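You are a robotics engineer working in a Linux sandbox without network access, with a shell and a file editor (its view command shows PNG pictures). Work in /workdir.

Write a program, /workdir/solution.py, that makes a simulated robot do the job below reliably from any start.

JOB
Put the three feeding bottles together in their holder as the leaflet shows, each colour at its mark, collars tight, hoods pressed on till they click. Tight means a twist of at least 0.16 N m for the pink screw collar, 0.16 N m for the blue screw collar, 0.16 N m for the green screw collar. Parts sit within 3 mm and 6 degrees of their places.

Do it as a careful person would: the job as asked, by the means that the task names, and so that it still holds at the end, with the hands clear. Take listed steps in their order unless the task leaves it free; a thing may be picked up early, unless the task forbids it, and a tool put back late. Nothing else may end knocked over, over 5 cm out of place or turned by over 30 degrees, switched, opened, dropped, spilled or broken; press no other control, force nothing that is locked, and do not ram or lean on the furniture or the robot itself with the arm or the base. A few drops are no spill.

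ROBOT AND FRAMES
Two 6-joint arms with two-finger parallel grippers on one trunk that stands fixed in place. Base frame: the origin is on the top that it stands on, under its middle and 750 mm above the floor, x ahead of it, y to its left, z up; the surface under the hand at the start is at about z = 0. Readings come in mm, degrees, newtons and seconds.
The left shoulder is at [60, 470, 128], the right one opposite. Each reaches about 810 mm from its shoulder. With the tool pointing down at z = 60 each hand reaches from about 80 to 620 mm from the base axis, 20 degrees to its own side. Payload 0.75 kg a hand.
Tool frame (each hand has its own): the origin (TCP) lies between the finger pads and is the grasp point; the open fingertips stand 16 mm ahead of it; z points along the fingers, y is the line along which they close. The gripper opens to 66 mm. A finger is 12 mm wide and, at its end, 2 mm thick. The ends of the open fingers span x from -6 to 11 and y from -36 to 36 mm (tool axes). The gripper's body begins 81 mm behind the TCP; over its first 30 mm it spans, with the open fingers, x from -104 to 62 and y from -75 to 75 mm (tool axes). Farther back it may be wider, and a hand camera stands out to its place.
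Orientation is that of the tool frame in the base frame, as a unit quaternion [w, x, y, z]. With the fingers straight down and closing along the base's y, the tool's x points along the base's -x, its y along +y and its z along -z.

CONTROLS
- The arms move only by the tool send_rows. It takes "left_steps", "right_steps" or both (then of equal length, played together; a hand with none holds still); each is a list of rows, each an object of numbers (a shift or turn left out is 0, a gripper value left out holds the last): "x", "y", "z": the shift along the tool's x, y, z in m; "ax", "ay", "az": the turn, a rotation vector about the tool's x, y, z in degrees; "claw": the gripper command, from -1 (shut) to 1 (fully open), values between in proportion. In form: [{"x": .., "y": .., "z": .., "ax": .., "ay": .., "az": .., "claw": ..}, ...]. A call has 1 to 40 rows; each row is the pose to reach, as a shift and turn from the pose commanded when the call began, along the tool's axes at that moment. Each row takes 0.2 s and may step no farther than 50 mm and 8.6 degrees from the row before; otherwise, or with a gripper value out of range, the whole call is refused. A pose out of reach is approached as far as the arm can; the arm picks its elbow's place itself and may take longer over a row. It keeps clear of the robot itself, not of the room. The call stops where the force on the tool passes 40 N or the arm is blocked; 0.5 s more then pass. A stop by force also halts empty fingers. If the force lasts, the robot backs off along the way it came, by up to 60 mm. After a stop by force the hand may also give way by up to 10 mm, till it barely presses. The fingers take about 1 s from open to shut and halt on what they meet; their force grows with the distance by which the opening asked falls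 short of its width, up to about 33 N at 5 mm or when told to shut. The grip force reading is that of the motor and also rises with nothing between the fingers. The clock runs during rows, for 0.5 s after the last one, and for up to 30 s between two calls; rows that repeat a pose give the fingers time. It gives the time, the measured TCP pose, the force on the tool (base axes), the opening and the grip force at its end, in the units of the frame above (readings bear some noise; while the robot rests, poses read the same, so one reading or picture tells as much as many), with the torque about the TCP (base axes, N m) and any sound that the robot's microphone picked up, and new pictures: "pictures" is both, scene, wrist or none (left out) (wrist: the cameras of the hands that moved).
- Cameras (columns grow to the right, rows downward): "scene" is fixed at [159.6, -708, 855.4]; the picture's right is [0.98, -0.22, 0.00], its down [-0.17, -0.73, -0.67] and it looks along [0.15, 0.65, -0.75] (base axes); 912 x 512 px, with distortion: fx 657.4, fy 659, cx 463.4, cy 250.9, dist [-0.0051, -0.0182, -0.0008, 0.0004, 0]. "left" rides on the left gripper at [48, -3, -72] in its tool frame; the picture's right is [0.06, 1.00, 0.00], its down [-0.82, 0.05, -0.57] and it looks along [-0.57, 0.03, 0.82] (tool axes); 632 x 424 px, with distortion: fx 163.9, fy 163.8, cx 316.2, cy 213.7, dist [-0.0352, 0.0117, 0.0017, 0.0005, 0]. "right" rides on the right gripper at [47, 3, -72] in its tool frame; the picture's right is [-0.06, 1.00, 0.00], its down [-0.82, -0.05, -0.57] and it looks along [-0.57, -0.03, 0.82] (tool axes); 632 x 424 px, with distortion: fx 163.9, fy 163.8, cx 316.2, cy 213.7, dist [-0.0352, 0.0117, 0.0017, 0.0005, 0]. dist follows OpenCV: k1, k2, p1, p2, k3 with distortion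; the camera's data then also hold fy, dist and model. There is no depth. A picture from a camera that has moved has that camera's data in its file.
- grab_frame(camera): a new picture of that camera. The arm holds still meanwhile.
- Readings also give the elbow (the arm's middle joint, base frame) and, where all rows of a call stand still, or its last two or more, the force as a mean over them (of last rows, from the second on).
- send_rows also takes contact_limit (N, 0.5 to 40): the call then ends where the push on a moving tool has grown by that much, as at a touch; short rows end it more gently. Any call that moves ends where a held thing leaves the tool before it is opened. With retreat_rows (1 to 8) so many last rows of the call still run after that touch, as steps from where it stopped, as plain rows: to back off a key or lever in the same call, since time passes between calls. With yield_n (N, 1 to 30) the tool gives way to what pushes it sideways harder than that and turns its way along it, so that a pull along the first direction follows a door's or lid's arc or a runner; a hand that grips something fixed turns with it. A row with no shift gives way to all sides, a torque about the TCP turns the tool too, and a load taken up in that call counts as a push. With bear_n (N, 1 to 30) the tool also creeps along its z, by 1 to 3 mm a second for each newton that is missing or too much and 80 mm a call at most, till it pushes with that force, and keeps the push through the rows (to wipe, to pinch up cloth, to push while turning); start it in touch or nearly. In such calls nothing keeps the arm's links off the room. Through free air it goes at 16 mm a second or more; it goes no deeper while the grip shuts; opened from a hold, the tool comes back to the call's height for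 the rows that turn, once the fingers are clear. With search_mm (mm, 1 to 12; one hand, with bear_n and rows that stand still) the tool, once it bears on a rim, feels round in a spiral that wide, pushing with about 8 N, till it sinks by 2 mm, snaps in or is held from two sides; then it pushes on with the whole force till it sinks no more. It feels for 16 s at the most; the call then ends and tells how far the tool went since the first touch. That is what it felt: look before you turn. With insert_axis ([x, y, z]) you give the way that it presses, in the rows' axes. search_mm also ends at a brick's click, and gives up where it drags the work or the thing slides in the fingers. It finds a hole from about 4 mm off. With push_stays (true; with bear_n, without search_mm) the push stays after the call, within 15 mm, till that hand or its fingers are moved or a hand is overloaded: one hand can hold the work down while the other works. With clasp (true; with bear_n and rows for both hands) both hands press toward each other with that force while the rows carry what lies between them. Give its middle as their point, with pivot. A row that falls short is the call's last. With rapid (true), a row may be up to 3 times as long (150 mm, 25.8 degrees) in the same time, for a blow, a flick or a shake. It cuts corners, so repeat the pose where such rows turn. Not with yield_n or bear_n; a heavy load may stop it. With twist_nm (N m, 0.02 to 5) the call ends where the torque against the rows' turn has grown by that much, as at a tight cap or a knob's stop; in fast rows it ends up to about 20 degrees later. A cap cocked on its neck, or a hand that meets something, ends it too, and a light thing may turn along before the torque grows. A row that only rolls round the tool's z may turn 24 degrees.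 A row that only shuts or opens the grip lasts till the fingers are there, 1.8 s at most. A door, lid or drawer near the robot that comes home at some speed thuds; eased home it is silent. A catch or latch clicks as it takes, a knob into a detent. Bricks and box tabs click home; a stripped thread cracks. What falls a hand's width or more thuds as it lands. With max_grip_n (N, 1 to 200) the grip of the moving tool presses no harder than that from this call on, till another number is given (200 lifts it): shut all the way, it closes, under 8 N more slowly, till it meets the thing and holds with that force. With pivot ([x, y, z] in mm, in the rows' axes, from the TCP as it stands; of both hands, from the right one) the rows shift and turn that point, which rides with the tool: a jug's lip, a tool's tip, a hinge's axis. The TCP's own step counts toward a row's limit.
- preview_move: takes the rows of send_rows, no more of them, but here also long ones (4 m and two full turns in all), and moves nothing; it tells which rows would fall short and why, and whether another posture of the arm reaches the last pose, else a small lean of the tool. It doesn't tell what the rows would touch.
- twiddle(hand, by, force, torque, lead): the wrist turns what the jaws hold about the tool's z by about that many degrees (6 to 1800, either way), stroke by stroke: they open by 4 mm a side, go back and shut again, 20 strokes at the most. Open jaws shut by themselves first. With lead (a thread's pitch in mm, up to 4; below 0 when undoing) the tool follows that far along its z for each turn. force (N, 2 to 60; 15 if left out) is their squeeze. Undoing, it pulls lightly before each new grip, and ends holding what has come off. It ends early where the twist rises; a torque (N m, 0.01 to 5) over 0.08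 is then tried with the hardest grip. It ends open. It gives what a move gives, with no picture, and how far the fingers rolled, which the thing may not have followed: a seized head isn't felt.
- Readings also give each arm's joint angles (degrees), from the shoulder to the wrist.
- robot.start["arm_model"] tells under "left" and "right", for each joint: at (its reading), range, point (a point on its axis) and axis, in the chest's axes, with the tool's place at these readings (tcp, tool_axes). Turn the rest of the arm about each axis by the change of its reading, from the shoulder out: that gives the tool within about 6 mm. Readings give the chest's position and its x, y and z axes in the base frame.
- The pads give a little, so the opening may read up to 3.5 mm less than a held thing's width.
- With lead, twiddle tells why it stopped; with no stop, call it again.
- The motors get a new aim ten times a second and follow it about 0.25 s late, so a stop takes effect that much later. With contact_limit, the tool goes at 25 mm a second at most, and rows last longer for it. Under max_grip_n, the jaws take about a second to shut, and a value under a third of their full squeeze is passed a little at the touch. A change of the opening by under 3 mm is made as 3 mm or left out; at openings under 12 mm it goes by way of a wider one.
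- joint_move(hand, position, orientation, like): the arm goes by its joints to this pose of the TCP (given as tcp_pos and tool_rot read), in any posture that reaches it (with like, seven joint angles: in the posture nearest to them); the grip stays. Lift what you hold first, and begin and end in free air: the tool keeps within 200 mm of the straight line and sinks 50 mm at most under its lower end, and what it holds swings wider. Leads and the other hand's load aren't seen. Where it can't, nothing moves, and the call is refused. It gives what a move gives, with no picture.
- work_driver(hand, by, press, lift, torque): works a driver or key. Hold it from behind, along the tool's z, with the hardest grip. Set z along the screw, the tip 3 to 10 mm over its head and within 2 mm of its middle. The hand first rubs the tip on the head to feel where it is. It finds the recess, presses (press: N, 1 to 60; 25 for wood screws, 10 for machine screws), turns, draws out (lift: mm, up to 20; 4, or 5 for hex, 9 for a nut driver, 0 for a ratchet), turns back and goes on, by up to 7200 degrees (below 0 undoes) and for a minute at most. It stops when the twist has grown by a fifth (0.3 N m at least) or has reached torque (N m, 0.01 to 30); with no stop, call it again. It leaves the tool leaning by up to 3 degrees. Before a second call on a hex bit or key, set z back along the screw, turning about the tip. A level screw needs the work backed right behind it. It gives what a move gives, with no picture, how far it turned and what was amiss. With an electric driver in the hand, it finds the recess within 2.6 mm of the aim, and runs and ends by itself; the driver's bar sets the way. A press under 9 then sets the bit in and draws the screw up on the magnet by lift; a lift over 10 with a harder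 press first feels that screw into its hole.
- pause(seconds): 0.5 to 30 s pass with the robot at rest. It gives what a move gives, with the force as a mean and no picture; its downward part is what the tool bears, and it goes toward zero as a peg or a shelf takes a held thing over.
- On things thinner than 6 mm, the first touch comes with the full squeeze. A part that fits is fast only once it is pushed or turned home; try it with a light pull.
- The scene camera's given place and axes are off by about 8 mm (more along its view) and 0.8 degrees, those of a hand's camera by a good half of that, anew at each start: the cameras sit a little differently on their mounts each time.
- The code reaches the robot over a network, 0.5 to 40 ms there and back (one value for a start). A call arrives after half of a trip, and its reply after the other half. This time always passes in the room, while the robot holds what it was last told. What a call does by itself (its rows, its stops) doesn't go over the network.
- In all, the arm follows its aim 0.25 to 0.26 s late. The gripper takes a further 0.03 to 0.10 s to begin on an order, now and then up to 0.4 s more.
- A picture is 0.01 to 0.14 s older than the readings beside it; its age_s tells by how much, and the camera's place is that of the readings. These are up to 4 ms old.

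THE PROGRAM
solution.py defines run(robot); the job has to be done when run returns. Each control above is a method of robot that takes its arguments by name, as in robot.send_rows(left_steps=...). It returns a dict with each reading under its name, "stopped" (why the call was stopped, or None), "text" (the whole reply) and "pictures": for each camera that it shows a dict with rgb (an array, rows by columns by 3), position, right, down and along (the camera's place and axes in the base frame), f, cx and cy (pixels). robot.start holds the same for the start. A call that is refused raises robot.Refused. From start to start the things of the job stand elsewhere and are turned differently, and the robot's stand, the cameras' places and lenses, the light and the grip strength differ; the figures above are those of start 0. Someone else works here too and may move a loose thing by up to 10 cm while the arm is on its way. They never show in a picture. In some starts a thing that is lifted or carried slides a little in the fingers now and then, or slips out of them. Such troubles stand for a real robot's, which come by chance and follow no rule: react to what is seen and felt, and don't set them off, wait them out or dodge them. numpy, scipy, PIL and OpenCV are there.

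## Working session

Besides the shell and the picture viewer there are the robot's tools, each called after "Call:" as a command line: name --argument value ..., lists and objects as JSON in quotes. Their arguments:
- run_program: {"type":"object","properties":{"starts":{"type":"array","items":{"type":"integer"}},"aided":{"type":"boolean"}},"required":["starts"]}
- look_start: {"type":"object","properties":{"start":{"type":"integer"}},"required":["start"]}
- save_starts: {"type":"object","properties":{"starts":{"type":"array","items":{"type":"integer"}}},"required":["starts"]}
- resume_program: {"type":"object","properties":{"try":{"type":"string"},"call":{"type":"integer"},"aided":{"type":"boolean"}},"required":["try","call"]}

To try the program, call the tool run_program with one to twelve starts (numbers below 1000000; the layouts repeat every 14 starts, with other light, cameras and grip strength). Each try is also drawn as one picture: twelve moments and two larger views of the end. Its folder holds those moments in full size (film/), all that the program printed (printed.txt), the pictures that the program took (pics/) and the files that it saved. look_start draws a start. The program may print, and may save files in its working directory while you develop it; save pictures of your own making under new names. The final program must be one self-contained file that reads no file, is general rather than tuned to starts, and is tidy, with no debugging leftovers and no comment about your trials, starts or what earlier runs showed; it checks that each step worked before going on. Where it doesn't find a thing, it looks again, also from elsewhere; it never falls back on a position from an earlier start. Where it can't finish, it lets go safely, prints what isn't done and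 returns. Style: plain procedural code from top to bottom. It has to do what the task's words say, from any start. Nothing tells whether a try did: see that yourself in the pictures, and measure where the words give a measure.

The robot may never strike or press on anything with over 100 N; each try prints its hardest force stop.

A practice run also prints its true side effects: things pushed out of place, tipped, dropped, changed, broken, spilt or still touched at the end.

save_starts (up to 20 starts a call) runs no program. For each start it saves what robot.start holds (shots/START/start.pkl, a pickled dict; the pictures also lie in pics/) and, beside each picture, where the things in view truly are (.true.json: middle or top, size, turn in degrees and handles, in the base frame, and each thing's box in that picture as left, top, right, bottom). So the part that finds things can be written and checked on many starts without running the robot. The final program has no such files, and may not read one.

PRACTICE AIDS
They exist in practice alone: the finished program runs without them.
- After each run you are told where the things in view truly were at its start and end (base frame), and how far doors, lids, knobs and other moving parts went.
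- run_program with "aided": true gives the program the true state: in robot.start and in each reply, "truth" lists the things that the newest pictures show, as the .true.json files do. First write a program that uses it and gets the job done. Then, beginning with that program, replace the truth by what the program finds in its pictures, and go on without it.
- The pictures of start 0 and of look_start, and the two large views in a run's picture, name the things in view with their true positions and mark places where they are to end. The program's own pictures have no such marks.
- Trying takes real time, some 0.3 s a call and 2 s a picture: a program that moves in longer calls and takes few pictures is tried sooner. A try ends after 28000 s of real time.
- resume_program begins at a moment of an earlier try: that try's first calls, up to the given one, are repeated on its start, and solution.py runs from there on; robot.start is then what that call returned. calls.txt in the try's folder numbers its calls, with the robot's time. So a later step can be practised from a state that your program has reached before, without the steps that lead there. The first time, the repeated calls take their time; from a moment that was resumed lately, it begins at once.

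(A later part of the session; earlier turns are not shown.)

```bash
cd /workdir && cat src/d_survey.py src/e_plan.py
```

```text
# ---------------------------------------------------------------- the survey

# Where a hand looks, on its own side: the spot's y, then heading, lean and height of each look.
STATIONS = [(130, [(0, 0, 225), (-70, 0, 215), (-140, 0, 235), (-50, 22, 205), (20, -15, 205), (80, 0, 225), (130, 18, 215)]),
            (310, [(90, 0, 230), (-20, 0, 230)]),
            (470, [(-70, 0, 235), (10, 0, 235), (100, 0, 235), (160, 0, 235)])]
POST_TOP, POST_HOLE = 46.0, 4.3
CELL, MAP_CORNER = 4.0, np.array([0.0, -720.0])
SURE = 0.6


def side_of(hand):
    return np.sign(arms[hand]['shoulder'][1])


def looking_at(hand, spot, heading, lean, height):
    """The tool pose at that height from which the camera has a spot in full view."""
    rot = turn([0, 0, heading]) @ turn([0, -lean, 0]) @ DOWN
    way, eye = rot @ [-0.3, 0, 1], rot @ arms[hand]['mount'][0]
    return spot - way * (spot[2] - height - eye[2]) / way[2] - eye, rot


def parking(hand):
    return np.array([270.0, 270 * side_of(hand), 240]), downward(-30 * side_of(hand))


def survey_station(hand, x, station, views, landmarks):
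    y, looks = station
    for heading, lean, height in looks:
        pose = looking_at(hand, np.array([x, y * side_of(hand), 10.0]), heading * side_of(hand), lean, height)
        if joints_for(hand, *pose) is not None:
            swing_to(hand, *pose, opening=FULL_OPENING)
            add_landmarks(look(hand), views, landmarks)


def note_holes(view):
    """Note the dark holes ringed with white that a view shows: the posts for the vent tubes."""
    value = view['image'][..., 1]
    dark = (value < 0.5 * cv2.dilate(value, np.ones((13, 13), np.uint8))) & (view['mask'] == 0)
    boxes, middles = cv2.connectedComponentsWithStats(dark.astype(np.uint8))[2:]
    ring = np.array([turn([0, 0, angle])[0] for angle in range(0, 360, 24)])
    for box, middle in zip(boxes[1:], middles[1:]):
        spot = at_height(view, rays_through(view, middle)[0], POST_TOP)
        if 6 <= box[4] < 400 and on_table(spot) and length(spot - view['camera'][0]) < 330:
            size = box[2:4] / np.ptp(project(view, spot + ring * POST_HOLE), axis=0)
            if np.abs(size - 1).max() < 0.4 and matching(sample(view['image'], project(view, spot + ring * 8)), 'white').min() > 0.5:
                same = [hole for hole in scene['holes'] if length(hole[0] - spot) < 6]
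                same[0].append(spot) if same else scene['holes'].append([spot])


def map_mats(views):
    """Map the white mats on which the parts lie, and note the area that the job's things take up."""
    grid = np.stack(np.meshgrid(*(np.arange(n) * CELL + low for n, low in zip((150, 360), MAP_CORNER)), [MAT], indexing='ij'), -1)[:, :, 0]
    white, seen = np.zeros(grid.shape[:2]), np.ones(grid.shape[:2])
    for view in views:
        offsets, pixels = grid - view['camera'][0], project(view, grid)
        shown = (sample(view['mask'], pixels) == 0) & (offsets @ view['camera'][1][:, 2] > 50) & (np.linalg.norm(offsets, axis=2) < 430)
        colours = sample(view['image'], pixels)
        white, seen = white + shown * matching(colours, 'white') * ramp(colours.min(2), 0.45, 0.6), seen + shown
    spots = np.array([middle_of(part)[:2] for part in scene['loose']])
    low, high = scene['area'] = spots.min(0) - 60, spots.max(0) + 60
    off_holder = np.any(np.abs((grid - scene['holder']['place']) @ scene['holder']['rot'])[..., :2] > np.array(PLATE[:2]) + 10, axis=2)
    patches = (white > 0.45 * seen) & off_holder & np.all((grid[..., :2] > low) & (grid[..., :2] < high), axis=2)
    patches = cv2.morphologyEx(patches.astype(np.uint8), cv2.MORPH_OPEN, np.ones((3, 3)))
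    scene['mats'] = np.zeros(patches.shape, np.uint8)
    for outline in cv2.findContours(patches, cv2.RETR_EXTERNAL, cv2.CHAIN_APPROX_SIMPLE)[0]:
        if cv2.contourArea(outline) * CELL ** 2 > 100 ** 2:
            cv2.fillConvexPoly(scene['mats'], cv2.convexHull(outline), 1)
    inside, outside = (cv2.distanceTransform(mask, cv2.DIST_L2, 5) for mask in (scene['mats'], 1 - scene['mats']))
    scene['mats'] = np.clip(inside - outside, -99, 99) * CELL


def into_mat(points):
    """How far points lie inside a mat's edge; below 0 outside."""
    cells = np.clip(np.round((points[..., :2] - MAP_CORNER) / CELL).astype(int), 0, np.array(scene['mats'].shape) - 1)
    return scene['mats'][cells[..., 0], cells[..., 1]]


def fitted_parts():
    return [part for stack in scene['stacks'].values() for part in stack]


def all_things():
    return [scene['holder']] + fitted_parts() + scene['loose']


def without(things, thing):
    return [other for other in things if other is not thing]


def sort_of(part):
    return part['kind'], part['colour']


def lacking(sort):
    """How many parts of a sort are unaccounted for."""
    present = fitted_parts() + scene['loose'] + [arm['held'] for arm in arms.values() if arm['held']]
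    return (1 if sort[1] else len(COLOURS)) - sum(sort_of(part) == sort for part in present)


def missing_sorts():
    return [sort for sort in SORTS if lacking(sort)]


def take_stock(views, least=SURE):
    """Add those of the lacking parts that the views show. Away from the job's area they have to be plainer."""
    known = [thing for thing in all_things() if thing]
    for part in find_parts(views, missing_sorts(), known):
        astray = scene['area'] and length(part['place'][:2] - np.clip(part['place'][:2], *scene['area'])) > 0
        apart = all(length(middle_of(part) - middle_of(other)) > 20 for other in known)
        if part['score'] > max(least, (SURE + 0.1) * bool(astray)) and apart and lacking(sort_of(part)):
            scene['loose'].append(dict(part, moves=0))


def survey():
    """Look over the table with both hands, calibrate the arms on what they see, and take stock."""
    views, landmarks = [], []
    scene.update(holder=None, loose=[])
    for x in (280, 370, 190):
        for hand, other, stations in (('left', 'right', STATIONS), ('right', 'left', STATIONS[:1])):
            swing_to(other, *parking(other))
            for station in stations:
                survey_station(hand, x, station, views, landmarks)
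        refine_calibration(views, landmarks)
        scene['holder'] = next((thing for thing in landmarks if thing['kind'] == 'holder'), None)
        if scene['holder']:
            break
    else:
        scene['patience'] -= PATIENCE // 2
        raise Trouble('the holder is not to be seen')
    take_stock(views)
    landmarks = [scene['holder']] + [part for part in scene['loose'] if tilt_of(part) < 5 and abs(part['place'][2] - MAT) < 3]
    refine_calibration(views, landmarks)
    scene['holder'] = landmarks[0]
    for part in scene['loose']:
        part.update(fit(part, best_views(part, views), doubt(3, 3, 4), 4, without(all_things(), part)))
    for view in views:
        note_holes(view)
    map_mats(views)


# ---------------------------------------------------------------- room for the hand

# Each solid as upright cylinders: radius, bottom, top.
SOLIDS = {'bottle': [(25.7, 0, 95), (20, 95, 112)], 'tube': [(5, 0, 48), (12, 48, 54), (19.5, 54, 62), (8, 62, 74)],
          'teat': [(19.4, 0, 2), (14.5, 2, 18), (6, 18, 39)], 'collar': [(24.9, 0, 25)], 'hood': [(23.7, 0, 42.5)],
          'post': [(10.5, 0, POST_TOP)], 'pocket': [(POCKET_OUTER, 0, POCKET_TOP), (55, 0, MARK_HEIGHT)],
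          'base': [(106, 0, 24), (92, 0, 200)], 'trunk': [(65, 0, 900)]}
# The finger rail, the camera and the bracket behind it, by two corners in the tool's frame.
HAND_BOXES = [((-22, -75, -97), (22, 75, -73)), ((40, -10, -88), (58, 10, -68)), ((-104, -28, -135), (-55, 28, -92))]
ARM_RADIUS = 40.0
# The spot between the pads that takes a part, in the tool's frame.
PAD = np.array([2.3, 0.0, 12.0])
# For each kind: the height on it that the fingertips stay above, its width there, and the squeeze (N).
GRIPS = {'bottle': (100.0, 39.8, 20), 'tube': (64.0, 16.0, 15), 'teat': (5.5, 28.8, 4), 'collar': (4.5, 49.8, 20), 'hood': (6.0, 47.2, 12)}
# The same for the long parts when they lie, with the height of the pads' middle.
SIDE_GRIPS = {'bottle': (55.0, 51.2, 20), 'tube': (32.0, 9.8, 15)}
# The tilts at which a part may be laid down, each with the cost of the handling that it still needs then.
LAYINGS = {'bottle': {0: 0, 90: 7, 180: 14}, 'tube': {75: 0, 45: 5}, 'teat': {0: 0, 20: 1, 110: 8},
           'collar': {0: 0, 90: 7, 180: 14}, 'hood': {0: 0, 98: 7, 180: 14}}
# How far the hand can slant at the table, with its camera below and with its bracket below.
SLANTS = (57.0, 47.0)
# How much wider than a part the fingers open, how high the hand waits, and how far a part may sink when it is let go (mm).
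FINGER_ROOM, HOVER, SET_DOWN_ROOM = 13.0, 55.0, 4.0


@functools.lru_cache(None)
def hand_points(opening):
    """Points all over the hand, in the tool's frame."""
    points = []
    for z in (16, 11, 5, -2, -10, -20, -32, -45, -59, -73):
        half, thick = min(5.1 + 0.36 * (16 - z), 27), min(1 + 0.47 * (16 - z), 24)
        points += [(PAD[0] + x, side * (opening / 2 + y), z) for side in (-1, 1) for x in np.linspace(-half, half, 5) for y in (0, thick)]
    for low, high in HAND_BOXES:
        points += itertools.product(*(np.linspace(a, b, int((b - a) / 18) + 2) for a, b in zip(low, high)))
    return np.array(points)


def part_points(part):
    """Points round the rims of a part."""
    ring = np.array([turn([0, 0, angle])[0] for angle in range(0, 360, 30)])
    rims = [ring * radius + height * UP for radius, bottom, top in SOLIDS[part['kind']] for height in np.linspace(bottom, top, 3)]
    return part['place'] + np.vstack(rims) @ part['rot'].T


def upright(kind, place):
    return {'kind': kind, 'colour': None, 'place': np.asarray(place, float), 'rot': np.eye(3)}


def pocket_of(colour):
    return scene['holder']['place'] + scene['holder']['rot'] @ POCKETS[colour]


def obstacles(besides=None):
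    """Everything that stands on the table."""
    posts = [upright('post', np.mean(hole, axis=0) * [1, 1, 0]) for hole in scene['holes'] if len(hole) > 1]
    return without(fitted_parts() + scene['loose'], besides) + posts + [upright('pocket', pocket_of(colour)) for colour in COLOURS]


def robot_solids():
    return [upright('base', arm['shoulder'] * [1, 1, 0]) for arm in arms.values()] + [upright('trunk', [-20, 0, 0])]


def gaps(points, things):
    """How far each point is from the nearest of the things; below 0 inside."""
    nearest = np.full(len(points), 999.0)
    for thing in things:
        local = (points - thing['place']) @ thing['rot']
        across = np.hypot(local[:, 0], local[:, 1])
        for radius, bottom, top in SOLIDS[thing['kind']]:
            out, over = across - radius, np.maximum(bottom - local[:, 2], local[:, 2] - top)
            nearest = np.minimum(nearest, np.where((out > 0) & (over > 0), np.hypot(out, over), np.maximum(out, over)))
    return nearest


def backed_off(pose, distance=HOVER):
    return pose[0] - pose[1][:, 2] * distance, pose[1]


def raised(pose, height):
    return pose[0] + height * UP, pose[1]


def stretch_of(hand, places, ways):
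    """The cost of how far the arm has to stretch, for TCP places and the fingers' directions."""
    wrists = places - ways * (LINKS[5, 2] + LINKS[6, 2])
    return np.maximum(np.linalg.norm(wrists - arms[hand]['shoulder'], axis=-1) - 535, 0) ** 2 / 600


def forearm_points(hand, pose):
    """Points along the middle of the forearm and the wrist."""
    joints = chain(hand, solve_joints(hand, *pose))[2]
    return np.vstack([np.linspace(joints[2], joints[4], 8), np.linspace(joints[4], backed_off(pose, 100 + ARM_RADIUS)[0], 3)])


def room_along(hand, poses):
    """The least gap that the arm and the part in its hand leave to the things on the table, over these poses."""
    held, things = arms[hand]['held'], obstacles()
    if any(joints_for(hand, *pose) is None for pose in poses):
        return -np.inf
    body = np.vstack([hand_points(held['width']), part_points(held)])
    forearm = np.vstack([forearm_points(hand, pose) for pose in poses])
    return min(gaps(np.vstack([place + body @ rot.T for place, rot in poses]), things).min(), gaps(forearm, things).min() - ARM_RADIUS)


def hardship(hand, pose, opening, things, rise):
    """How awkward it is for the hand to come to a pose and leave it: stretched, twisted, cramped or over unknown ground."""
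    way = [pose, backed_off(pose, 20), backed_off(pose), raised(pose, 20), raised(pose, rise)]
    q = joints_for(hand, *pose)
    if q is None or abs(q[5]) > 160 or joints_for(hand, *way[2]) is None or joints_for(hand, *way[4]) is None:
        return np.inf
    body, forearm = hand_points(opening) @ pose[1].T, forearm_points(hand, pose)
    points = np.vstack([body + place for place, _ in way] + [forearm])
    thickness = np.r_[np.zeros(len(points) - len(forearm)), np.full(len(forearm), ARM_RADIUS)]
    gap = (gaps(points, things) - thickness).min()
    ground = points[:, 2] - thickness - MAT * (into_mat(points) > -2)
    gap = min(gap, (ground + np.where(np.linalg.norm(points - pose[0], axis=1) < 35 + opening / 2, 10, -5)).min())
    if gap < 2.5 or ground.min() < 1.5:
        return np.inf
    low, high = scene['area']
    beyond = max(0, (body + pose[0] - np.r_[high, 999])[:, :2].max(), low[1] - (body + pose[0])[:, 1].min())
    twist = (q[3] / 70) ** 4 + (q[5] / 190) ** 4 + max(0, 30 - q[4]) ** 2 / 150 + abs(q[5] - read_joints(hand, reading)[5]) / 700
    return max(0, 12 - gap) ** 2 / 12 + 6 / gap + (beyond / 20) ** 2 + twist + stretch_of(hand, pose[0], pose[1][:, 2])


def tried_in_vain(pose):
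    """The cost of a pose for being like those at which a grasp has failed."""
    return sum(6 * np.exp(-(length(pose[0] - place) / 25) ** 2 - (length(turn_vector(pose[1] @ rot.T)) / 35) ** 2)
               for place, rot in scene['mishaps'])


def best_of(hand, options, things, rise=HOVER):
    """The cheapest of the options: each has a tool pose, an opening and a cost of its own. None if none will do."""
    best = None
    spot = options[0]['pose'][0]
    things = [thing for thing in things + robot_solids() if length((thing['place'] - spot)[:2]) < 330]
    for option in options:
        option['least'] = option['cost'] + stretch_of(hand, option['pose'][0], option['pose'][1][:, 2])
    for option in sorted(options, key=lambda option: option['least']):
        if option['least'] > (best['total'] - 0.2 if best else 60):
            break
        awkward = hardship(hand, option['pose'], option['opening'], things, rise) + tried_in_vain(option['pose'])
        if option['cost'] + awkward < (best['total'] if best else np.inf):
            best = dict(option, hand=hand, hardship=awkward, total=option['cost'] + awkward)
    return best


def levelled(part):
    """The same part, turned about its axis so that its y is level."""
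    axis = part['rot'][:, 2]
    return dict(part, rot=turn([0, 0, np.degrees(np.arctan2(axis[1], axis[0]))]) @ turn([0, tilt_of(part), 0]))


def tool_for(part, held, spin=0.0):
    """The tool pose at which a held part has the given pose, turned about its own axis by the spin."""
    return compose((part['place'], part['rot'] @ turn([0, 0, spin])), invert((held['place'], held['rot'])))


def slant_cost(rot):
    return (angle_between(rot[:, 2], -UP) / 30) ** 2 + (rot[2, 1] / 0.4) ** 2


def can_be_fitted(part):
    """Whether a part can go to its place from how it lies, without being stood up first."""
    return part['kind'] == 'tube' or tilt_of(part) < 45


def layings(held):
    """The costs and tilts at which a held part can be laid down, the cheapest first. Those that make no headway get dearer."""
    in_hand, side = angle_between(held['rot'][:, 2], -UP), np.copysign(1, held['rot'][0, 2])
    return sorted((((in_hand - tilt) / 30) ** 2 + onward * (1 + 0.5 * held['moves'] * (tilt > held['lay_at'] - 30)), tilt)
                  for tilt, onward in LAYINGS[held['kind']].items() if -SLANTS[0] < side * (in_hand - tilt) < SLANTS[1])


def plan_grasp(hand, part, to_fit):
    """The best way to take a part: so that it can be fitted, or else to lay it elsewhere. Off the mats, clutter may be near."""
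    tilt, level, options = tilt_of(part), levelled(part), []
    by_side = part['kind'] in SIDE_GRIPS and tilt > 45 and not to_fit
    lowest, width, squeeze = (SIDE_GRIPS if by_side else GRIPS)[part['kind']]
    wariness = 3 if tilt > 45 and not to_fit and into_mat(middle_of(part)) < 0 else 1
    for angle in range(-174, 181, 6):
        if not tilt - 60 < abs(angle) < (min(62, tilt + 16) if to_fit else tilt + 32):
            continue
        rot = turn([0, angle, 0]) @ DOWN
        height = lowest if by_side else lowest + 4 * abs(rot[2, 2]) + 5.5 * abs(rot[0, 2])
        held = dict(part, place=PAD - rot[:, 2] * height, rot=rot, width=width, squeeze=squeeze, tries=2 * to_fit, lay_at=tilt)
        for onward, _ in [((angle / 28) ** 2, 0)] if to_fit else layings(held)[:1]:
            for spin in range(0, 360, 12):
                pose = tool_for(level, held, spin)
                options.append({'pose': pose, 'held': held, 'opening': min(width + FINGER_ROOM, FULL_OPENING),
                                'cost': wariness * slant_cost(pose[1]) + onward})
    return best_of(hand, options, obstacles(part)) if options else None


def plan_release(hand, target, rise):
    """The best tool pose for setting the held part down as the target stands."""
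    held = arms[hand]['held']
    poses = [tool_for(target, held, spin) for spin in range(0, 360, 8)]
    opening = min(held['width'] + FINGER_ROOM, FULL_OPENING)
    beside = [thing for thing in obstacles() if length((thing['place'] - target['place'])[:2]) > 8]
    options = [{'pose': raised(pose, SET_DOWN_ROOM), 'opening': opening, 'cost': slant_cost(pose[1])} for pose in poses]
    best = best_of(hand, options, beside, rise)
    return best and dict(best, pose=raised(best['pose'], -SET_DOWN_ROOM))


def plan_resting_place(hand, tilt):
    """The held part as it will lie, at that tilt, on a free, flat spot from where the left hand can take it on; or None."""
    held = arms[hand]['held']
    radius = RADII[held['kind']] if tilt < 45 else HEIGHTS[held['kind']] / 2 + 10
    low, high = scene['area']
    spots = np.array(list(itertools.product(np.arange(100, high[0] - 60, 8), np.arange(low[1] + 40, high[1] - 40, 8), [MAT + 3])))
    room, inside = gaps(spots, obstacles() + robot_solids()) - radius, into_mat(spots)
    costs = np.maximum(0, 45 - room) ** 2 / 200 + np.where(inside > 0, np.maximum(0, radius + 4 - inside) / 6, 2.5)
    costs += sum(stretch_of(each, spots + 20 * UP, -UP) for each in {hand, 'left'}) + np.linalg.norm(spots - tool_pose(hand)[0], axis=1) / 400
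    costs += np.maximum(0, 230 - np.linalg.norm((spots - arms['left']['shoulder'])[:, :2], axis=1)) / 20
    between_arms = (np.abs(spots[:, 1]) < 90) & (spots[:, 0] < 330)
    costs[(room < 12) | ~((inside > 0.8 * radius) | ((inside < -radius - 8) & between_arms))] = np.inf
    plans = []
    while costs.min() < 40 and (len(plans) < 3 or costs.min() < min(plan[0] for plan in plans) - 4):
        k = costs.argmin()
        for heading in range(0, 360, 45 if tilt % 180 else 360):
            part = dict(held, place=np.zeros(3), rot=turn([0, 0, heading]) @ turn([0, tilt, 0]), moves=held['moves'] + 1)
            part['place'] = (spots[k] - middle_of(part)) * [1, 1, 0] + (MAT * (inside[k] > 0) - lowest_of(part)) * UP
            release = plan_release(hand, part, HOVER)
            onward = release and plan_grasp('left', part, can_be_fitted(part))
            if onward:
                plans.append((costs[k] + release['total'] + onward['total'], len(plans), part))
        costs[np.linalg.norm(spots - spots[k], axis=1) < 30] = np.inf
    return min(plans)[2] if plans else None


def within_reach(hand, pose):
    """The pose, lowered as far as it takes for the arm to reach it with ease."""
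    for drop in range(0, 150, 5):
        if joints_for(hand, *raised(pose, 12 - drop)) is not None:
            return raised(pose, -drop)
    return pose


def travel(hand, place, rot, opening=None):
    """Go to a pose over the top of all that is on the way. Loose things get a wide berth, as they may have been moved."""
    start, held = tool_pose(hand), arms[hand]['held']
    body = np.vstack([hand_points(FULL_OPENING)] + ([part_points(held)] if held else []))
    far = length((place - start[0])[:2]) > 60
    points = np.vstack([np.r_[spot[:2], 0] + body @ turned.T for spot, turned in [start] + swing_path(hand, start, (place, rot))])
    height = (135 if missing_sorts() else 70) - points[:, 2].min() if far else 0
    for thing in obstacles():
        rims = part_points(thing)
        berth = np.ptp(rims[:, :2], axis=0).max() / 2 + (100 if far and 'moves' in thing else 20)
        near = np.linalg.norm((points - rims.mean(0))[:, :2], axis=1) < berth
        if near.any():
            height = max(height, rims[:, 2].max() + (22 if far else 10) - points[near, 2].min())
    over_start, over_end = (raised(pose, max(0, height - pose[0][2])) for pose in (start, (place, rot)))
    over_start, over_end = (max(within_reach(hand, over), pose, key=lambda each: each[0][2])
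                            for over, pose in ((over_start, start), (over_end, (place, rot))))
    if over_start[0][2] > start[0][2] + 4:
        move(hand, *over_start)
    across = swing_path(hand, tool_pose(hand), over_end)
    follow(hand, [within_reach(hand, raised(pose, max(0, height - pose[0][2]))) for pose in across[:-1]] + across[-1:], opening)
    if over_end[0][2] > place[2] + 1:
        move(hand, place, rot, 30)
```

```bash
cd /workdir && cat src/f_handle.py
```

```text
# ---------------------------------------------------------------- keeping track of things

# The outlines of these parts hardly show a tilt of so many degrees.
VAGUE_TILTS = {'collar': 4.0, 'hood': 10.0}


def carried(view):
    held = arms[view['hand']]['held']
    return [moved_by(view['tool'], held)] if held else []


def as_resting(part):
    """A loose part as it must be standing if it is all but upright on the table, and how sure that is."""
    level = MAT if part['place'][2] > MAT / 2 else 0.0
    if tilt_of(part) < max(5, VAGUE_TILTS.get(part['kind'], 0)) and abs(part['place'][2] - level) < 4:
        return dict(part, place=np.r_[middle_of(part)[:2], level], rot=np.eye(3)), doubt(4, 0.8, 0.7)
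    return part, doubt(4, 2.5, 4)


def check_loose(view, focus=None):
    """Check the loose parts near the hand against a picture. Those that aren't there any more are struck off."""
    note_holes(view)
    gone = False
    for part in list(scene['loose']):
        if part is focus or length(middle_of(part) - view['camera'][0]) < 240:
            others = without(all_things(), part) + carried(view)
            expected, prior = as_resting(part)
            found = fit(expected, [view], prior, 8, others)
            there = found['support'] > 0.4 and found['support'] + filling(found, [view], others) > 1.0
            if there and (part is focus or length(difference(part, found)[:3]) > 4):
                part.update(found)
            elif not there and (part is focus or found['seen'] > 0.7):
                scene.update(loose=without(scene['loose'], part), missed_at=part['place'])
                gone = True
    if gone:
        take_stock([view], SURE + 0.08)
    if focus and not any(part is focus for part in scene['loose']):
        raise Trouble('the %s is not where it was' % name_of(focus))


def check_holder(view):
    """Measure the holder anew, if enough of it is in view; what stands in it goes along."""
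    old, others = scene['holder'], fitted_parts() + scene['loose'] + carried(view)
    holder = fit(old, [view], doubt(4, 1, 0.3, 2), 8, others)
    if holder['seen'] < 0.12:
        return
    if holder['support'] < 0.45:
        holder = find_holder(view, carried(view))
    if not holder:
        raise Trouble('the holder is not where it was')
    scene['holder'] = dict(holder, place=holder['place'] * [1, 1, 0], rot=swing(holder['rot'][:, 2], UP) @ holder['rot'])
    for colour, stack in scene['stacks'].items():
        for part in stack:
            part['place'] = pocket_of(colour) + part['place'][2] * UP


def check_held(view):
    """Measure how the held part, which the fingers may have squashed, lies in the hand. Tells whether it was made out."""
    arm = arms[view['hand']]
    squash = np.array([1, min(1, (view['opening'] + 1.2) / arm['held']['width']), 1])
    expected = dict(moved_by(view['tool'], arm['held']), squash=squash)
    for reach in (8, 16):
        found = fit(expected, [view], doubt([4, 1], 4, [2, 8], 2, view['tool'][1]), reach)
        if found['support'] > 0.55:
            break
    if found['support'] < 0.4:
        arm['held']['tries'] = 0
        return False
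    if length(difference(expected, found)[3:]) < VAGUE_TILTS.get(found['kind'], 0):
        found = fit(expected, [view], doubt([4, 1], 4, 0.3, 2, view['tool'][1]), reach)
    arm['held'] = dict(moved_by(invert(view['tool']), found), squash=1.0)
    return True


def make_way_for(hand):
    other = HANDS[1 - HANDS.index(hand)]
    if length(tool_pose(other)[0] - parking(other)[0]) > 30:
        travel(other, *parking(other))


def search(put_off):
    """Look round the place where a part was last missed, then all over the table, till only the sorts that are put off still lack."""
    x, y = np.clip(scene['missed_at'][:2], *scene['area'])
    spots = [(x, y), (x, y + 110), (x, y - 110)] + sorted(itertools.product((190, 380), range(-300, 600, 170)), key=lambda s: abs(s[1] - y))
    for spot in spots:
        hand, views = 'left' if spot[1] > 0 else 'right', []
        make_way_for(hand)
        for heading in (90, -30, -150):
            poses = [looking_at(hand, np.r_[spot, 10], heading * side_of(hand), lean, 225) for lean in (0, 20, -20)]
            for pose in [pose for pose in poses if joints_for(hand, *raised(pose, 15)) is not None][:1]:
                travel(hand, *pose, FULL_OPENING)
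                views.append(look(hand))
                check_loose(views[-1])
        take_stock(views, SURE - 0.07 * bool(scene['not_found']))
        if not set(missing_sorts()) - set(put_off):
            scene['not_found'] = missing_sorts()
            return
    scene.update(not_found=missing_sorts(), patience=scene['patience'] - PATIENCE // 2)
    raise Trouble('not to be found: ' + ', '.join(name_of({'kind': kind, 'colour': colour}) for kind, colour in missing_sorts()))


# ---------------------------------------------------------------- picking up and putting down

def name_of(part):
    return ' '.join(filter(None, (part['colour'], part['kind'])))


def aligned(rot, held, target):
    """The tool pose, turned as little as may be from the given rotation, at which the held part lies on the target."""
    rot = swing(rot @ held['rot'][:, 2], target['rot'][:, 2]) @ rot
    return target['place'] - rot @ held['place'], rot


def close_in(hand, pose, way, distance, near=9.0):
    """Come gently to a pose along a direction, lining up at that distance and again when near."""
    for back in (distance, near):
        stage = pose[0] + way * back, pose[1]
        if back < distance and not ease_to(hand, *stage):
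            return False
        settle(hand, *stage, within=1.5 if back == distance else 0.8)
    return ease_to(hand, *pose)


def take(grasp, part):
    """Pick a loose part up."""
    hand, held = grasp['hand'], grasp['held']
    make_way_for(hand)
    scene['mishaps'].append(grasp['pose'])
    travel(hand, *backed_off(grasp['pose']), grasp['opening'])
    check_loose(look(hand), part)
    pose = aligned(grasp['pose'][1], held, as_resting(part)[0] if tilt_of(part) < 3 else part)
    if length(pose[0] - grasp['pose'][0]) > 8 or hardship(hand, pose, grasp['opening'], obstacles(part), HOVER) > grasp['hardship'] + 5:
        raise Trouble('things have moved round the %s' % name_of(part))
    if not close_in(hand, pose, -pose[1][:, 2], HOVER - 10):
        raise Trouble('the way to the %s is blocked' % name_of(part))
    settle(hand, *pose, within=1.8, tries=2)
    if not any(0.65 * held['width'] < grip(hand, 0, held['squeeze']) < held['width'] + 3 for _ in range(2)):
        grip(hand, grasp['opening'])
        raise Trouble('the fingers have missed the %s' % name_of(part))
    scene.update(loose=without(scene['loose'], part), mishaps=scene['mishaps'][:-1])
    arms[hand]['held'] = dict(held, taken_at=pose)
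    move(hand, *raised(pose, HOVER), 12)
    check_held(look(hand))


def hover_beside(hand, pose, spot):
    """Bring the held part over a pose. On the way, look at a spot below from so far aside that the camera sees it past the part."""
    sights = part_points(arms[hand]['held']) - arms[hand]['mount'][0]
    eye, past = pose[0] + pose[1] @ arms[hand]['mount'][0], pose[1] @ [(sights[:, 0] / sights[:, 2]).max() + 0.18, 0, 1]
    aside = spot - eye - past * (spot[2] - eye[2]) / min(past[2], -0.2)
    aside[2] = 0
    aside *= min(1, 90 / length(aside))
    choices = sorted(itertools.product((1, 0.75, 0.5, 0.25), range(0, 121, 20)), key=lambda choice: choice[1] - 240 * choice[0])
    ways = ([(pose[0] + k * aside + lift * UP, pose[1]) for k in np.linspace(share, 0, 7)] for share, lift in choices)
    way = next((way for way in ways if room_along(hand, way) > 12), [within_reach(hand, pose)])
    travel(hand, *way[0])
    view = look(hand)
    move(hand, *way[-1])
    return view


def let_go(hand):
    """Open the fingers and draw them back. Gives the part as it was left."""
    pose, held = tool_pose(hand), arms[hand]['held']
    arms[hand]['held'] = None
    grip(hand, min(held['width'] + FINGER_ROOM, FULL_OPENING))
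    move(hand, *backed_off(pose), 14)
    return moved_by(pose, held)


def put_aside(hand):
    """Put the held part down on a free spot from where the left hand can take it."""
    make_way_for(hand)
    target = next(filter(None, (plan_resting_place(hand, tilt) for _, tilt in layings(arms[hand]['held']))), None)
    if not target:
        raise Trouble('there is no free spot for the %s' % name_of(arms[hand]['held']))
    release = plan_release(hand, target, HOVER)
    view = hover_beside(hand, raised(release['pose'], HOVER - 10), middle_of(target))
    check_held(view)
    check_loose(view)
    if gaps(part_points(target), obstacles()).min() < 5:
        raise Trouble('the spot for the %s is taken' % name_of(target))
    pose = aligned(release['pose'][1], arms[hand]['held'], target)
    if not close_in(hand, raised(pose, -1), UP, 35) and tool_pose(hand)[0][2] > pose[0][2] + 10:
        raise Trouble('the spot for the %s is blocked' % name_of(target))
    part = dict(let_go(hand), moves=target['moves'])
    scene['loose'].append(part)
    check_loose(look(hand), part)


def put_back(hand):
    """Put the held part down where it was taken from."""
    pose = arms[hand]['held']['taken_at']
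    make_way_for(hand)
    travel(hand, *raised(pose, HOVER))
    close_in(hand, pose, UP, HOVER - 10)
    let_go(hand)
```

```bash
cd /workdir && cat src/g_job.py; cat dev.py
```

```text
# ---------------------------------------------------------------- assembling

# The kinds in the leaflet's order, with the height of each one's foot when it is set on and when it is home.
SEATS = {'bottle': (11.0, 11.0), 'tube': (63.0, 63.0), 'teat': (125.0, 125.0), 'collar': (115.5, 111.0), 'hood': (132.0, 130.0)}
KINDS = list(SEATS)
# How far above its seat a part may first touch and may be let go, and how much too high a seated part looks from close by (mm).
FIRST_TOUCHES = {'bottle': 21.0, 'tube': 9.0, 'teat': 10.0, 'collar': 11.5}
SHORTFALLS = {'bottle': 10.0, 'tube': 10.0, 'teat': 7.0, 'collar': 14.0, 'hood': 3.0}
LOOKS_HIGH = 2.5
# The twist (N m) that proves a collar tight, and the wrist's reading at the beginning of a stroke.
PROOF, WOUND_BACK = 0.19, 160.0


def top_of(colour):
    return max([POCKET_TOP] + [part['place'][2] + HEIGHTS[part['kind']] for part in scene['stacks'][colour]])


def seated(kind, colour, home=False):
    """A part as it sits on the bottle of that colour. Below 'sunk' it is hidden in what holds it."""
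    sunk = {'bottle': POCKET_TOP + 4, 'tube': SEATS['bottle'][1] + HEIGHTS['bottle'] - 1}.get(kind, 0)
    return dict(upright(kind, pocket_of(colour) + SEATS[kind][home] * UP), colour=None if kind in ('tube', 'teat') else colour, sunk=sunk,
                fast=home or kind not in ('collar', 'hood'), joined=home, checks=0)


def measure_seated(part, views, prior, reach=8):
    """Fit a part in the holder to the views. Of the parts under it, only the teat in a collar hides any of it."""
    others = [other for other in fitted_parts() + scene['loose']
              if length((other['place'] - part['place'])[:2]) > 15 or (other['kind'], part['kind']) == ('teat', 'collar')]
    return fit(part, views, prior, reach, others + carried(views[0]))


def pointing_down(hand, place, roll):
    """The pose straight down at a place with the wrist's last joint at this reading."""
    arm = arms[hand]
    return place, downward(arm['axes'][5, 2] * (solve_joints(hand, place, DOWN)[5] - arm['offsets'][5] - roll))


def leaning(part, lean, heading):
    """A seated part as it would stand if its bottle leaned in the pocket."""
    rot, pivot = turn(turn([0, 0, heading]) @ [0, lean, 0]), np.r_[part['place'][:2], POCKET_TOP / 2]
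    return dict(part, place=pivot + rot @ (part['place'] - pivot), rot=rot)


def judge_seated(part, views):
    """The part as the views show it, and whether that is in its place."""
    found = measure_seated(part, views, doubt(4, 5, 6))
    if found['support'] < 0.55:
        guesses = [part] + [leaning(part, lean, heading) for lean in (7, 14) for heading in range(0, 360, 420 // lean)]
        found = max([found] + [measure_seated(guess, views, doubt(4, 5, 6), 16) for guess in guesses],
                    key=lambda each: each['support'] - tilt_of(each) / 150)
    if tilt_of(found) < VAGUE_TILTS.get(part['kind'], 0) and length(difference(part, found)[:2]) < 8:
        found = measure_seated(dict(part, place=part['place'] + middle_of(found) - middle_of(part)), views, doubt(4, 5, 0.5), 4)
    off = found['place'] - part['place'] + (found['rot'][:, 2] - UP) * HEIGHTS[part['kind']] * 0.8
    return found, found['support'] > 0.45 and length(off[:2]) < 3.5 and abs(off[2] - LOOKS_HIGH) < 4.5 and tilt_of(found) < 6


def straighten(part, found):
    """Take a collar or hood as it was seen and ease it into its place, with the bottle that may hang on it."""
    lowest, _, squeeze = GRIPS[part['kind']]
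    held = {'place': (lowest + FINGERTIP) * UP, 'rot': DOWN}
    lean = unit((found['rot'][:, 2] + (middle_of(found) - middle_of(part)) / 100) * [1, 1, 0])
    ends = [aligned(downward(np.degrees(np.arctan2(lean[1], lean[0])) + side), held, part) for side in (-90, 90)]
    end = min(ends, key=lambda pose: abs(solve_joints('left', *pose)[5]))
    start = raised(aligned(end[1], held, found), -LOOKS_HIGH)
    travel('left', *backed_off(start), FULL_OPENING)
    if close_in('left', start, -start[1][:, 2], HOVER - 10):
        try:
            grip('left', 0, squeeze)
            move('left', *raised(start, 4), 3)
            for past, lift in ((3, 7), (3, 3)):
                move('left', end[0] - past * lean + lift * UP, end[1], 3)
            ease_to('left', *end)
        finally:
            grip('left', FULL_OPENING)
    move('left', *backed_off(tool_pose('left')), 14)


def inspect(colour):
    """Look from two sides at the topmost part on a bottle. If it is out of place, straighten it or count it as loose or lost."""
    stack = scene['stacks'][colour]
    part, roll = stack[-1], np.clip(read_joints('left', reading)[5], -WOUND_BACK, WOUND_BACK)
    over = np.r_[part['place'][:2], top_of(colour) + 45]
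    make_way_for('left')
    if length(tool_pose('left')[0] - over) > 35:
        travel('left', *pointing_down('left', over, roll), FULL_OPENING)
    views = [look('left')]
    travel('left', *pointing_down('left', over, roll - np.copysign(110, roll)), FULL_OPENING)
    views.append(look('left'))
    found, sits = judge_seated(part, views)
    if not sits:
        check_holder(views[-1])
        found, sits = judge_seated(part, views)
    if sits:
        part.update(checks=abs(part['checks']) + 1, seen_at=found['place'][2])
        if part['seen_at'] > part.get('loose_at', np.inf) - 2:
            part['fast'] = False
            raise Trouble('the %s has not gone down its thread' % name_of(part))
        return
    near = found['support'] > 0.45 and length(difference(part, found)[:3]) < 50 and tilt_of(found) < 25
    if near and (part['kind'] == 'collar' or part['joined']):
        straighten(part, found)
    elif not part['joined']:
        stack.pop()
        scene['missed_at'] = found['place']
        scene['loose'] += [dict(found, moves=2)] * (found['support'] > 0.45)
    raise Trouble('the %s does not sit in its place' % name_of(part))


def hook_on(pose, target, rise):
    """Bring the held hood down aslant and aside, so that its low edge catches round the collar's ring; then right it."""
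    side = unit(pose[1][:, 0] * [1, 1, 0])
    side *= -np.sign(side @ (target['place'] - arms['left']['shoulder']))
    stages = [dict(target, place=target['place'] + side * aside + lift * UP, rot=turn(np.cross(UP, side) * lean))
              for aside, lean, lift in ((4, 12, 7), (-2, 12, 7), (-2, 0, -0.5), (0, 0, -1.5))]
    way = [aligned(pose[1], arms['left']['held'], stage) for stage in stages]
    if close_in('left', way[0], UP, rise - 7):
        for stage in way[1:]:
            move('left', *stage, 3)


def set_on(colour):
    """Set the part in the left hand on its place."""
    kind, stack = arms['left']['held']['kind'], scene['stacks'][colour]
    arms['left']['held']['tries'] -= 1
    rise = top_of(colour) - SEATS[kind][0] + 12
    release = plan_release('left', seated(kind, colour), rise)
    if not release:
        raise Trouble('there is no way to the place of the %s' % kind)
    make_way_for('left')
    view = hover_beside('left', raised(release['pose'], rise + 12), pocket_of(colour) + top_of(colour) * UP)
    if not check_held(view):
        raise Trouble('the %s does not lie in the hand as it should' % kind)
    check_holder(view)
    target = seated(kind, colour)
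    if stack:
        under = measure_seated(stack[-1], [view], doubt(1.5, 0.7, 0.5), 4)
        if under['support'] > 0.45:
            target['place'][:2] = middle_of(under)[:2]
        elif stack[-1]['checks'] == 1:
            stack[-1]['checks'] = -1
            raise Trouble('the %s on the %s bottle is not to be seen' % (stack[-1]['kind'], colour))
    pose, clicks = aligned(release['pose'][1], arms['left']['held'], target), scene['clicks']
    if kind == 'hood':
        hook_on(pose, target, rise)
    else:
        close_in('left', raised(pose, -1.5), UP, rise, FIRST_TOUCHES[kind] + 5)
    clicked = kind == 'hood' and scene['clicks'] > clicks
    if tool_pose('left')[0][2] > pose[0][2] + SHORTFALLS[kind] and not clicked:
        move('left', *raised(pose, rise), 12)
        raise Trouble('the %s does not go onto its place' % kind)
    stack.append(dict(seated(kind, colour), joined=clicked))
    let_go('left')


def roll_rows(degrees, step):
    count = int(np.ceil(abs(degrees) / step))
    return [{'az': degrees * (k + 1) / count} for k in range(count)]


def at_collar(colour, foot):
    """The pose for taking a collar whose foot is at that height, with the wrist wound back."""
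    return pointing_down('left', pocket_of(colour) + (foot + GRIPS['collar'][0] + FINGERTIP) * UP, WOUND_BACK)


def ease_off():
    """Take the left hand's push off the way it came."""
    send('left', [{}] * 6, bear_n=2)


def tighten(colour):
    """Screw a collar down till it has twice withstood the twist. The push keeps the bottle from turning in its pocket."""
    stack, (foot, home), proofs = scene['stacks'][colour], SEATS['collar'], 0
    travel('left', *backed_off(at_collar(colour, foot)), FULL_OPENING)
    check_holder(look('left'))
    if not close_in('left', at_collar(colour, foot), UP, HOVER - 10):
        raise Trouble('the way to the %s collar is blocked' % colour)
    for stroke, push in enumerate((10, 18, 18, 20, 23, 26)):
        if stroke:
            send('left', roll_rows(read_joints('left', reading)[5] - WOUND_BACK, 23))
        settle('left', *at_collar(colour, max(home, foot - 2.6 * stroke)), within=1.2)
        if abs(grip('left', 0) - GRIPS['collar'][1]) > 4:
            grip('left', FULL_OPENING)
            raise Trouble('the fingers have missed the %s collar' % colour)
        rows = [{}] * 4 + (roll_rows(315, 20) if stroke == 0 else roll_rows(315, 9) if stroke == 1 else roll_rows(120, 5))
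        proofs += 'torque' in send('left', rows, bear_n=push, twist_nm=PROOF)
        ease_off()
        grip('left', FULL_OPENING)
        if proofs == 2:
            stack[-1] = dict(seated('collar', colour, True), loose_at=stack[-1].get('loose_at', stack[-1]['seen_at']))
            break
    move('left', *backed_off(tool_pose('left')), 14)
    if proofs < 2:
        raise Trouble('the %s collar does not get tight' % colour)


def press_on(colour):
    """Press a hood down with the fingertips, harder and harder, till it clicks."""
    stack, rot = scene['stacks'][colour], pointing_down('left', pocket_of(colour) + 200 * UP, 0)[1]
    pose = stack[-1]['place'] + (HEIGHTS['hood'] + FINGERTIP + 2) * UP - rot @ [PAD[0], 0, 0], rot
    travel('left', *raised(pose, 22), 14)
    close_in('left', pose, UP, 20)
    clicks, shift = scene['clicks'], np.zeros(3)
    for push in (4, 9, 14, 19, 25, 31):
        now = tool_pose('left')
        back = np.clip((pose[0] - now[0]) * [1, 1, 0], -2, 2)
        send('left', [row_between(now, (now[0] + back, now[1]))] * 7, bear_n=push, push_stays=True)
        shift += back
        if scene['clicks'] > clicks:
            break
    send('left', [row_between(pose, (pose[0] - shift * k / 4, rot)) for k in (1, 2, 3, 4, 4, 4)], bear_n=2)
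    send('left', [{'z': -0.01 * k} for k in (1, 2, 3, 4)])
    if scene['clicks'] == clicks and not stack[-1]['joined']:
        stack[-1]['checks'] = -1
        raise Trouble('the %s hood has not clicked' % colour)
    stack[-1] = seated('hood', colour, True)


# ---------------------------------------------------------------- the job

def fetch(parts):
    """Take up the handiest of these parts for the left hand to fit, or else one that has to be laid ready for it."""
    grasps = [(plan_grasp('left', part, True), part) for part in parts if can_be_fitted(part)]
    grasps = [(grasp, part) for grasp, part in grasps if grasp and grasp['hardship'] < 2 + 5 * part['moves']]
    grasps = grasps or [(plan_grasp(hand, part, False), part) for part in parts for hand in HANDS]
    grasps = [(grasp, part) for grasp, part in grasps if grasp]
    if not grasps:
        scene.update(loose=without(scene['loose'], parts[0]), missed_at=parts[0]['place'])
        raise Trouble('the %s cannot be taken as it seems to lie' % name_of(parts[0]))
    take(*min(grasps, key=lambda pair: pair[0]['total']))


def is_done(stack, level):
    return len(stack) > level and stack[level]['fast'] and stack[level]['checks'] > 0


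def work_left():
    """Each kind of part that some bottles still lack, with their colours, in the leaflet's order."""
    lacks = [(kind, [colour for colour in COLOURS if not is_done(scene['stacks'][colour], level)]) for level, kind in enumerate(KINDS)]
    return [(kind, colours) for kind, colours in lacks if colours]


def take_next_step():
    kind, colours = work_left()[0]
    holding = [hand for hand in HANDS if arms[hand]['held']]
    unchecked = [colour for colour, stack in scene['stacks'].items() if stack and stack[-1]['checks'] <= 0]
    unfastened = [colour for colour in colours if len(scene['stacks'][colour]) > KINDS.index(kind)]
    wanted = [part for part in scene['loose'] if part['kind'] == kind and part['colour'] in colours + [None]]
    # A part that a search has failed to find may come into sight once others are out of the way.
    put_off = [sort for sort in scene['not_found'] if wanted or sort[0] != kind]
    if scene['mats'] is None:
        survey()
    elif holding and arms[holding[0]]['held']['tries'] > 0 and not unchecked:
        set_on(arms['left']['held']['colour'] or colours[0])
    elif holding:
        put_aside(holding[0])
    elif unchecked:
        inspect(unchecked[0])
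    elif unfastened:
        (tighten if kind == 'collar' else press_on)(unfastened[0])
    elif set(missing_sorts()) - set(put_off):
        search(put_off)
    else:
        fetch(wanted)


def lift_clear(hand):
    send(hand, [{}] * 2)
    pose = tool_pose(hand)
    if pose[0][2] < 200:
        move(hand, *within_reach(hand, raised(pose, 40)), 14)


def attempt(step, *arguments):
    """Take a step, and tell whether it went without trouble."""
    try:
        step(*arguments)
        return True
    except Exception as trouble:
        print(trouble)
        return False


def work():
    """Take step after step until the job is done, or too many setbacks have come without any headway."""
    most = 0
    while work_left() and scene['patience'] > 0:
        if not attempt(take_next_step):
            scene['patience'] -= 1
            for hand in HANDS:
                attempt(lift_clear, hand)
        done = sum(is_done(stack, level) for stack in scene['stacks'].values() for level in range(len(KINDS)))
        if done > most:
            most, scene['patience'] = done, PATIENCE


def run(the_robot):
    set_up(the_robot)
    work()
    if not work_left():
        # A last look at each bottle, as the work on its neighbours may have disturbed it.
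        for stack in scene['stacks'].values():
            stack[-1]['checks'] = 0
        work()
    for hand in HANDS:
        if arms[hand]['held']:
            attempt(put_back, hand)
        attempt(travel if scene['holder'] else swing_to, hand, *parking(hand))
    for kind, colours in work_left():
        print('Not done: fitting the %s for %s' % (kind, ', '.join(colours)))
import sys, glob, time, pickle, traceback, os, copy, resource
sys.path.insert(0,'/workdir')
_src=os.environ.get('SRC','/workdir/src')
for _f in sorted(glob.glob(_src+'/*.py')): exec(compile(open(_f).read(),_f,'exec'))
from rec import Rec
cv2.setNumThreads(1)
np.set_printoptions(precision=1,suppress=True,linewidth=250)
_log=[None];_base=[0]
def P(*a):
    if _log[0] is None: _log[0]=open('trace.txt','w')
    print('[%d %.0fs]'%(_base[0]+len(robot.log)-1,reading['time']),*a,file=_log[0],flush=True)
def brief(t): return '%s %s t%.1f s%.2f/%.2f'%(name_of(t),middle_of(t),tilt_of(t),t.get('support',0),t.get('seen',0))
def true_of(t):
    tr=[x for x in (robot.truth or []) if x['name'].endswith(t['kind']) and (not t['colour'] or x['name'].startswith(t['colour']))]
    if not tr: return ''
    x=min(tr,key=lambda x:length(np.array(x['centre'])-middle_of(t)));return 'TRUE %s t%d y%d'%([int(v) for v in x['centre']],x['tilt'],x['yaw'])
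def err_of(t):
    tr=[x for x in (robot.truth or []) if x['name'].endswith(t['kind']) and (not t['colour'] or x['name'].startswith(t['colour']))]
    if not tr: return ''
    x=min(tr,key=lambda x:length(np.array(x['centre'])-middle_of(t)));return 'ERR %s t%.0f/%d'%(middle_of(t)-x['centre'],tilt_of(t),x['tilt'])
def traced(name,before=None,after=None):
    f=globals()[name]
    def g(*a,**k):
        s=before(*a,**k) if before else None
        r=f(*a,**k)
        if after: after(s,r,*a,**k)
        return r
    globals()[name]=g
traced('take',lambda g,p:P('TAKE',g['hand'],brief(p),'a%.0f h%.1f tries%d'%(angle_between(g['held']['rot'][:,2],-UP),g['hardship'],g['held']['tries']),true_of(p)))
traced('set_on',lambda c:P('SET',c))
traced('put_aside',lambda h:P('ASIDE',h))
traced('tighten',lambda c:P('TIGHTEN',c))
traced('press_on',lambda c:P('PRESS',c))
traced('search',lambda o:P('SEARCH',[s for s in SORTS if lacking(s)],scene['missed_at']))
def attempt(step,*a):
    try: step(*a);return True
    except Trouble as t: print(t);P('TROUBLE',t)
    except Exception as t: traceback.print_exc(file=sys.stdout);P('TROUBLE CRASH',repr(t))
    return False
traced('straighten',lambda p,f:P('STRAIGHTEN',brief(f),true_of(f)))
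traced('grip',None,lambda s,r,h,o,f=200:o==0 and P('   grip',r,reading[h+'_gripper_force']))
traced('check_held',lambda v:dict(arms[v['hand']]['held']),lambda s,r,v:P('   held',difference(s,arms[v['hand']]['held']),'s%.2f/%.2f'%(arms[v['hand']]['held']['support'],arms[v['hand']]['held']['seen']) if r else 'NOT SEEN',err_of(carried(v)[0]),'w%.1f'%v['opening']))
traced('check_holder',lambda v:dict(scene['holder']),lambda s,r,v:P('   holder',difference(s,scene['holder']),'s%.2f/%.2f'%(scene['holder']['support'],scene['holder']['seen'])))
traced('measure_seated',None,lambda s,r,p,vs,*a:P('   seated',name_of(p),len(vs),difference(p,r),'s%.2f/%.2f'%(r['support'],r['seen']),true_of(r) if len(vs)>1 else ''))
def _cl(s,r,v,f=None):
    if f: P('   look',difference(s[0],f),brief(f),err_of(f))
    for p in s[1]:
        if not any(p is q for q in scene['loose']): P('   GONE',brief(p),true_of(p))
traced('check_loose',lambda v,f=None:(f and dict(f),list(scene['loose'])),_cl)
traced('take_stock',lambda *a:len(scene['loose']),lambda s,r,*a:[P('   found',brief(p),'%.2f'%p['score'],true_of(p)) for p in scene['loose'][s:]])
traced('settle',lambda *a,**k:len(robot.log),lambda s,r,h,p,rot,**k:P('   settle',len(robot.log)-s,tool_pose(h)[0]-p,turn_vector(tool_pose(h)[1]@rot.T)) if len(robot.log)-s>2 else 0)
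traced('ease_to',lambda *a:len(robot.log),lambda s,r,h,p,rot:P('   ease',len(robot.log)-s,r,tool_pose(h)[0]-p,reading[h+'_force'],'STOP' if reading['stopped'] else ''))
traced('send',None,lambda s,r,h,rows,**o:('bear_n' in o or 'heard' in reading['text']) and P('     bear',o.get('bear_n'),tool_pose(h)[0],reading[h+'_force'],'Mz',reading[h+'_moment'][2],'q6 %.0f'%read_joints(h,reading)[5],r[:60],[l for l in reading['text'].split('\n') if 'heard' in l] or ''))
def _save():
    pickle.dump((arms,scene),open('state_%d.pkl'%(_base[0]+len(robot.log)-1),'wb'))
traced('take_next_step',_save)
traced('survey',None,lambda s,r:[P(h,arms[h]['offsets'],arms[h]['mount_error']) for h in HANDS])
_run=run
def run(r):
    t0=time.time();r=Rec(r)
    if os.path.exists('/workdir/resume.txt') and r.start['time']>0:
        f=open('/workdir/resume.txt').read().strip();a,s=pickle.load(open(f,'rb'));_base[0]=int(f.split('_')[-1][:-4])
        def _set_up(x):
            global robot
            robot=x;reading.update(x.start);arms.update(a);scene.update(clicks=0,mishaps=[],not_found=[]);scene.update(s);scene['patience']=PATIENCE
            for p in fitted_parts(): p.setdefault('joined',p['fast'] and p['kind'] in('collar','hood'));p.setdefault('seen_at',p.get('seen'))
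        globals().update(set_up=_set_up)
    try: _run(r)
    except Exception: traceback.print_exc(file=sys.stdout)
    print('sim %.0f real %.0f cpu %.0f calls %d mem %d'%(reading['time'],time.time()-t0,time.process_time(),len(r.log),resource.getrusage(0).ru_maxrss//1024))
    r.save()
```

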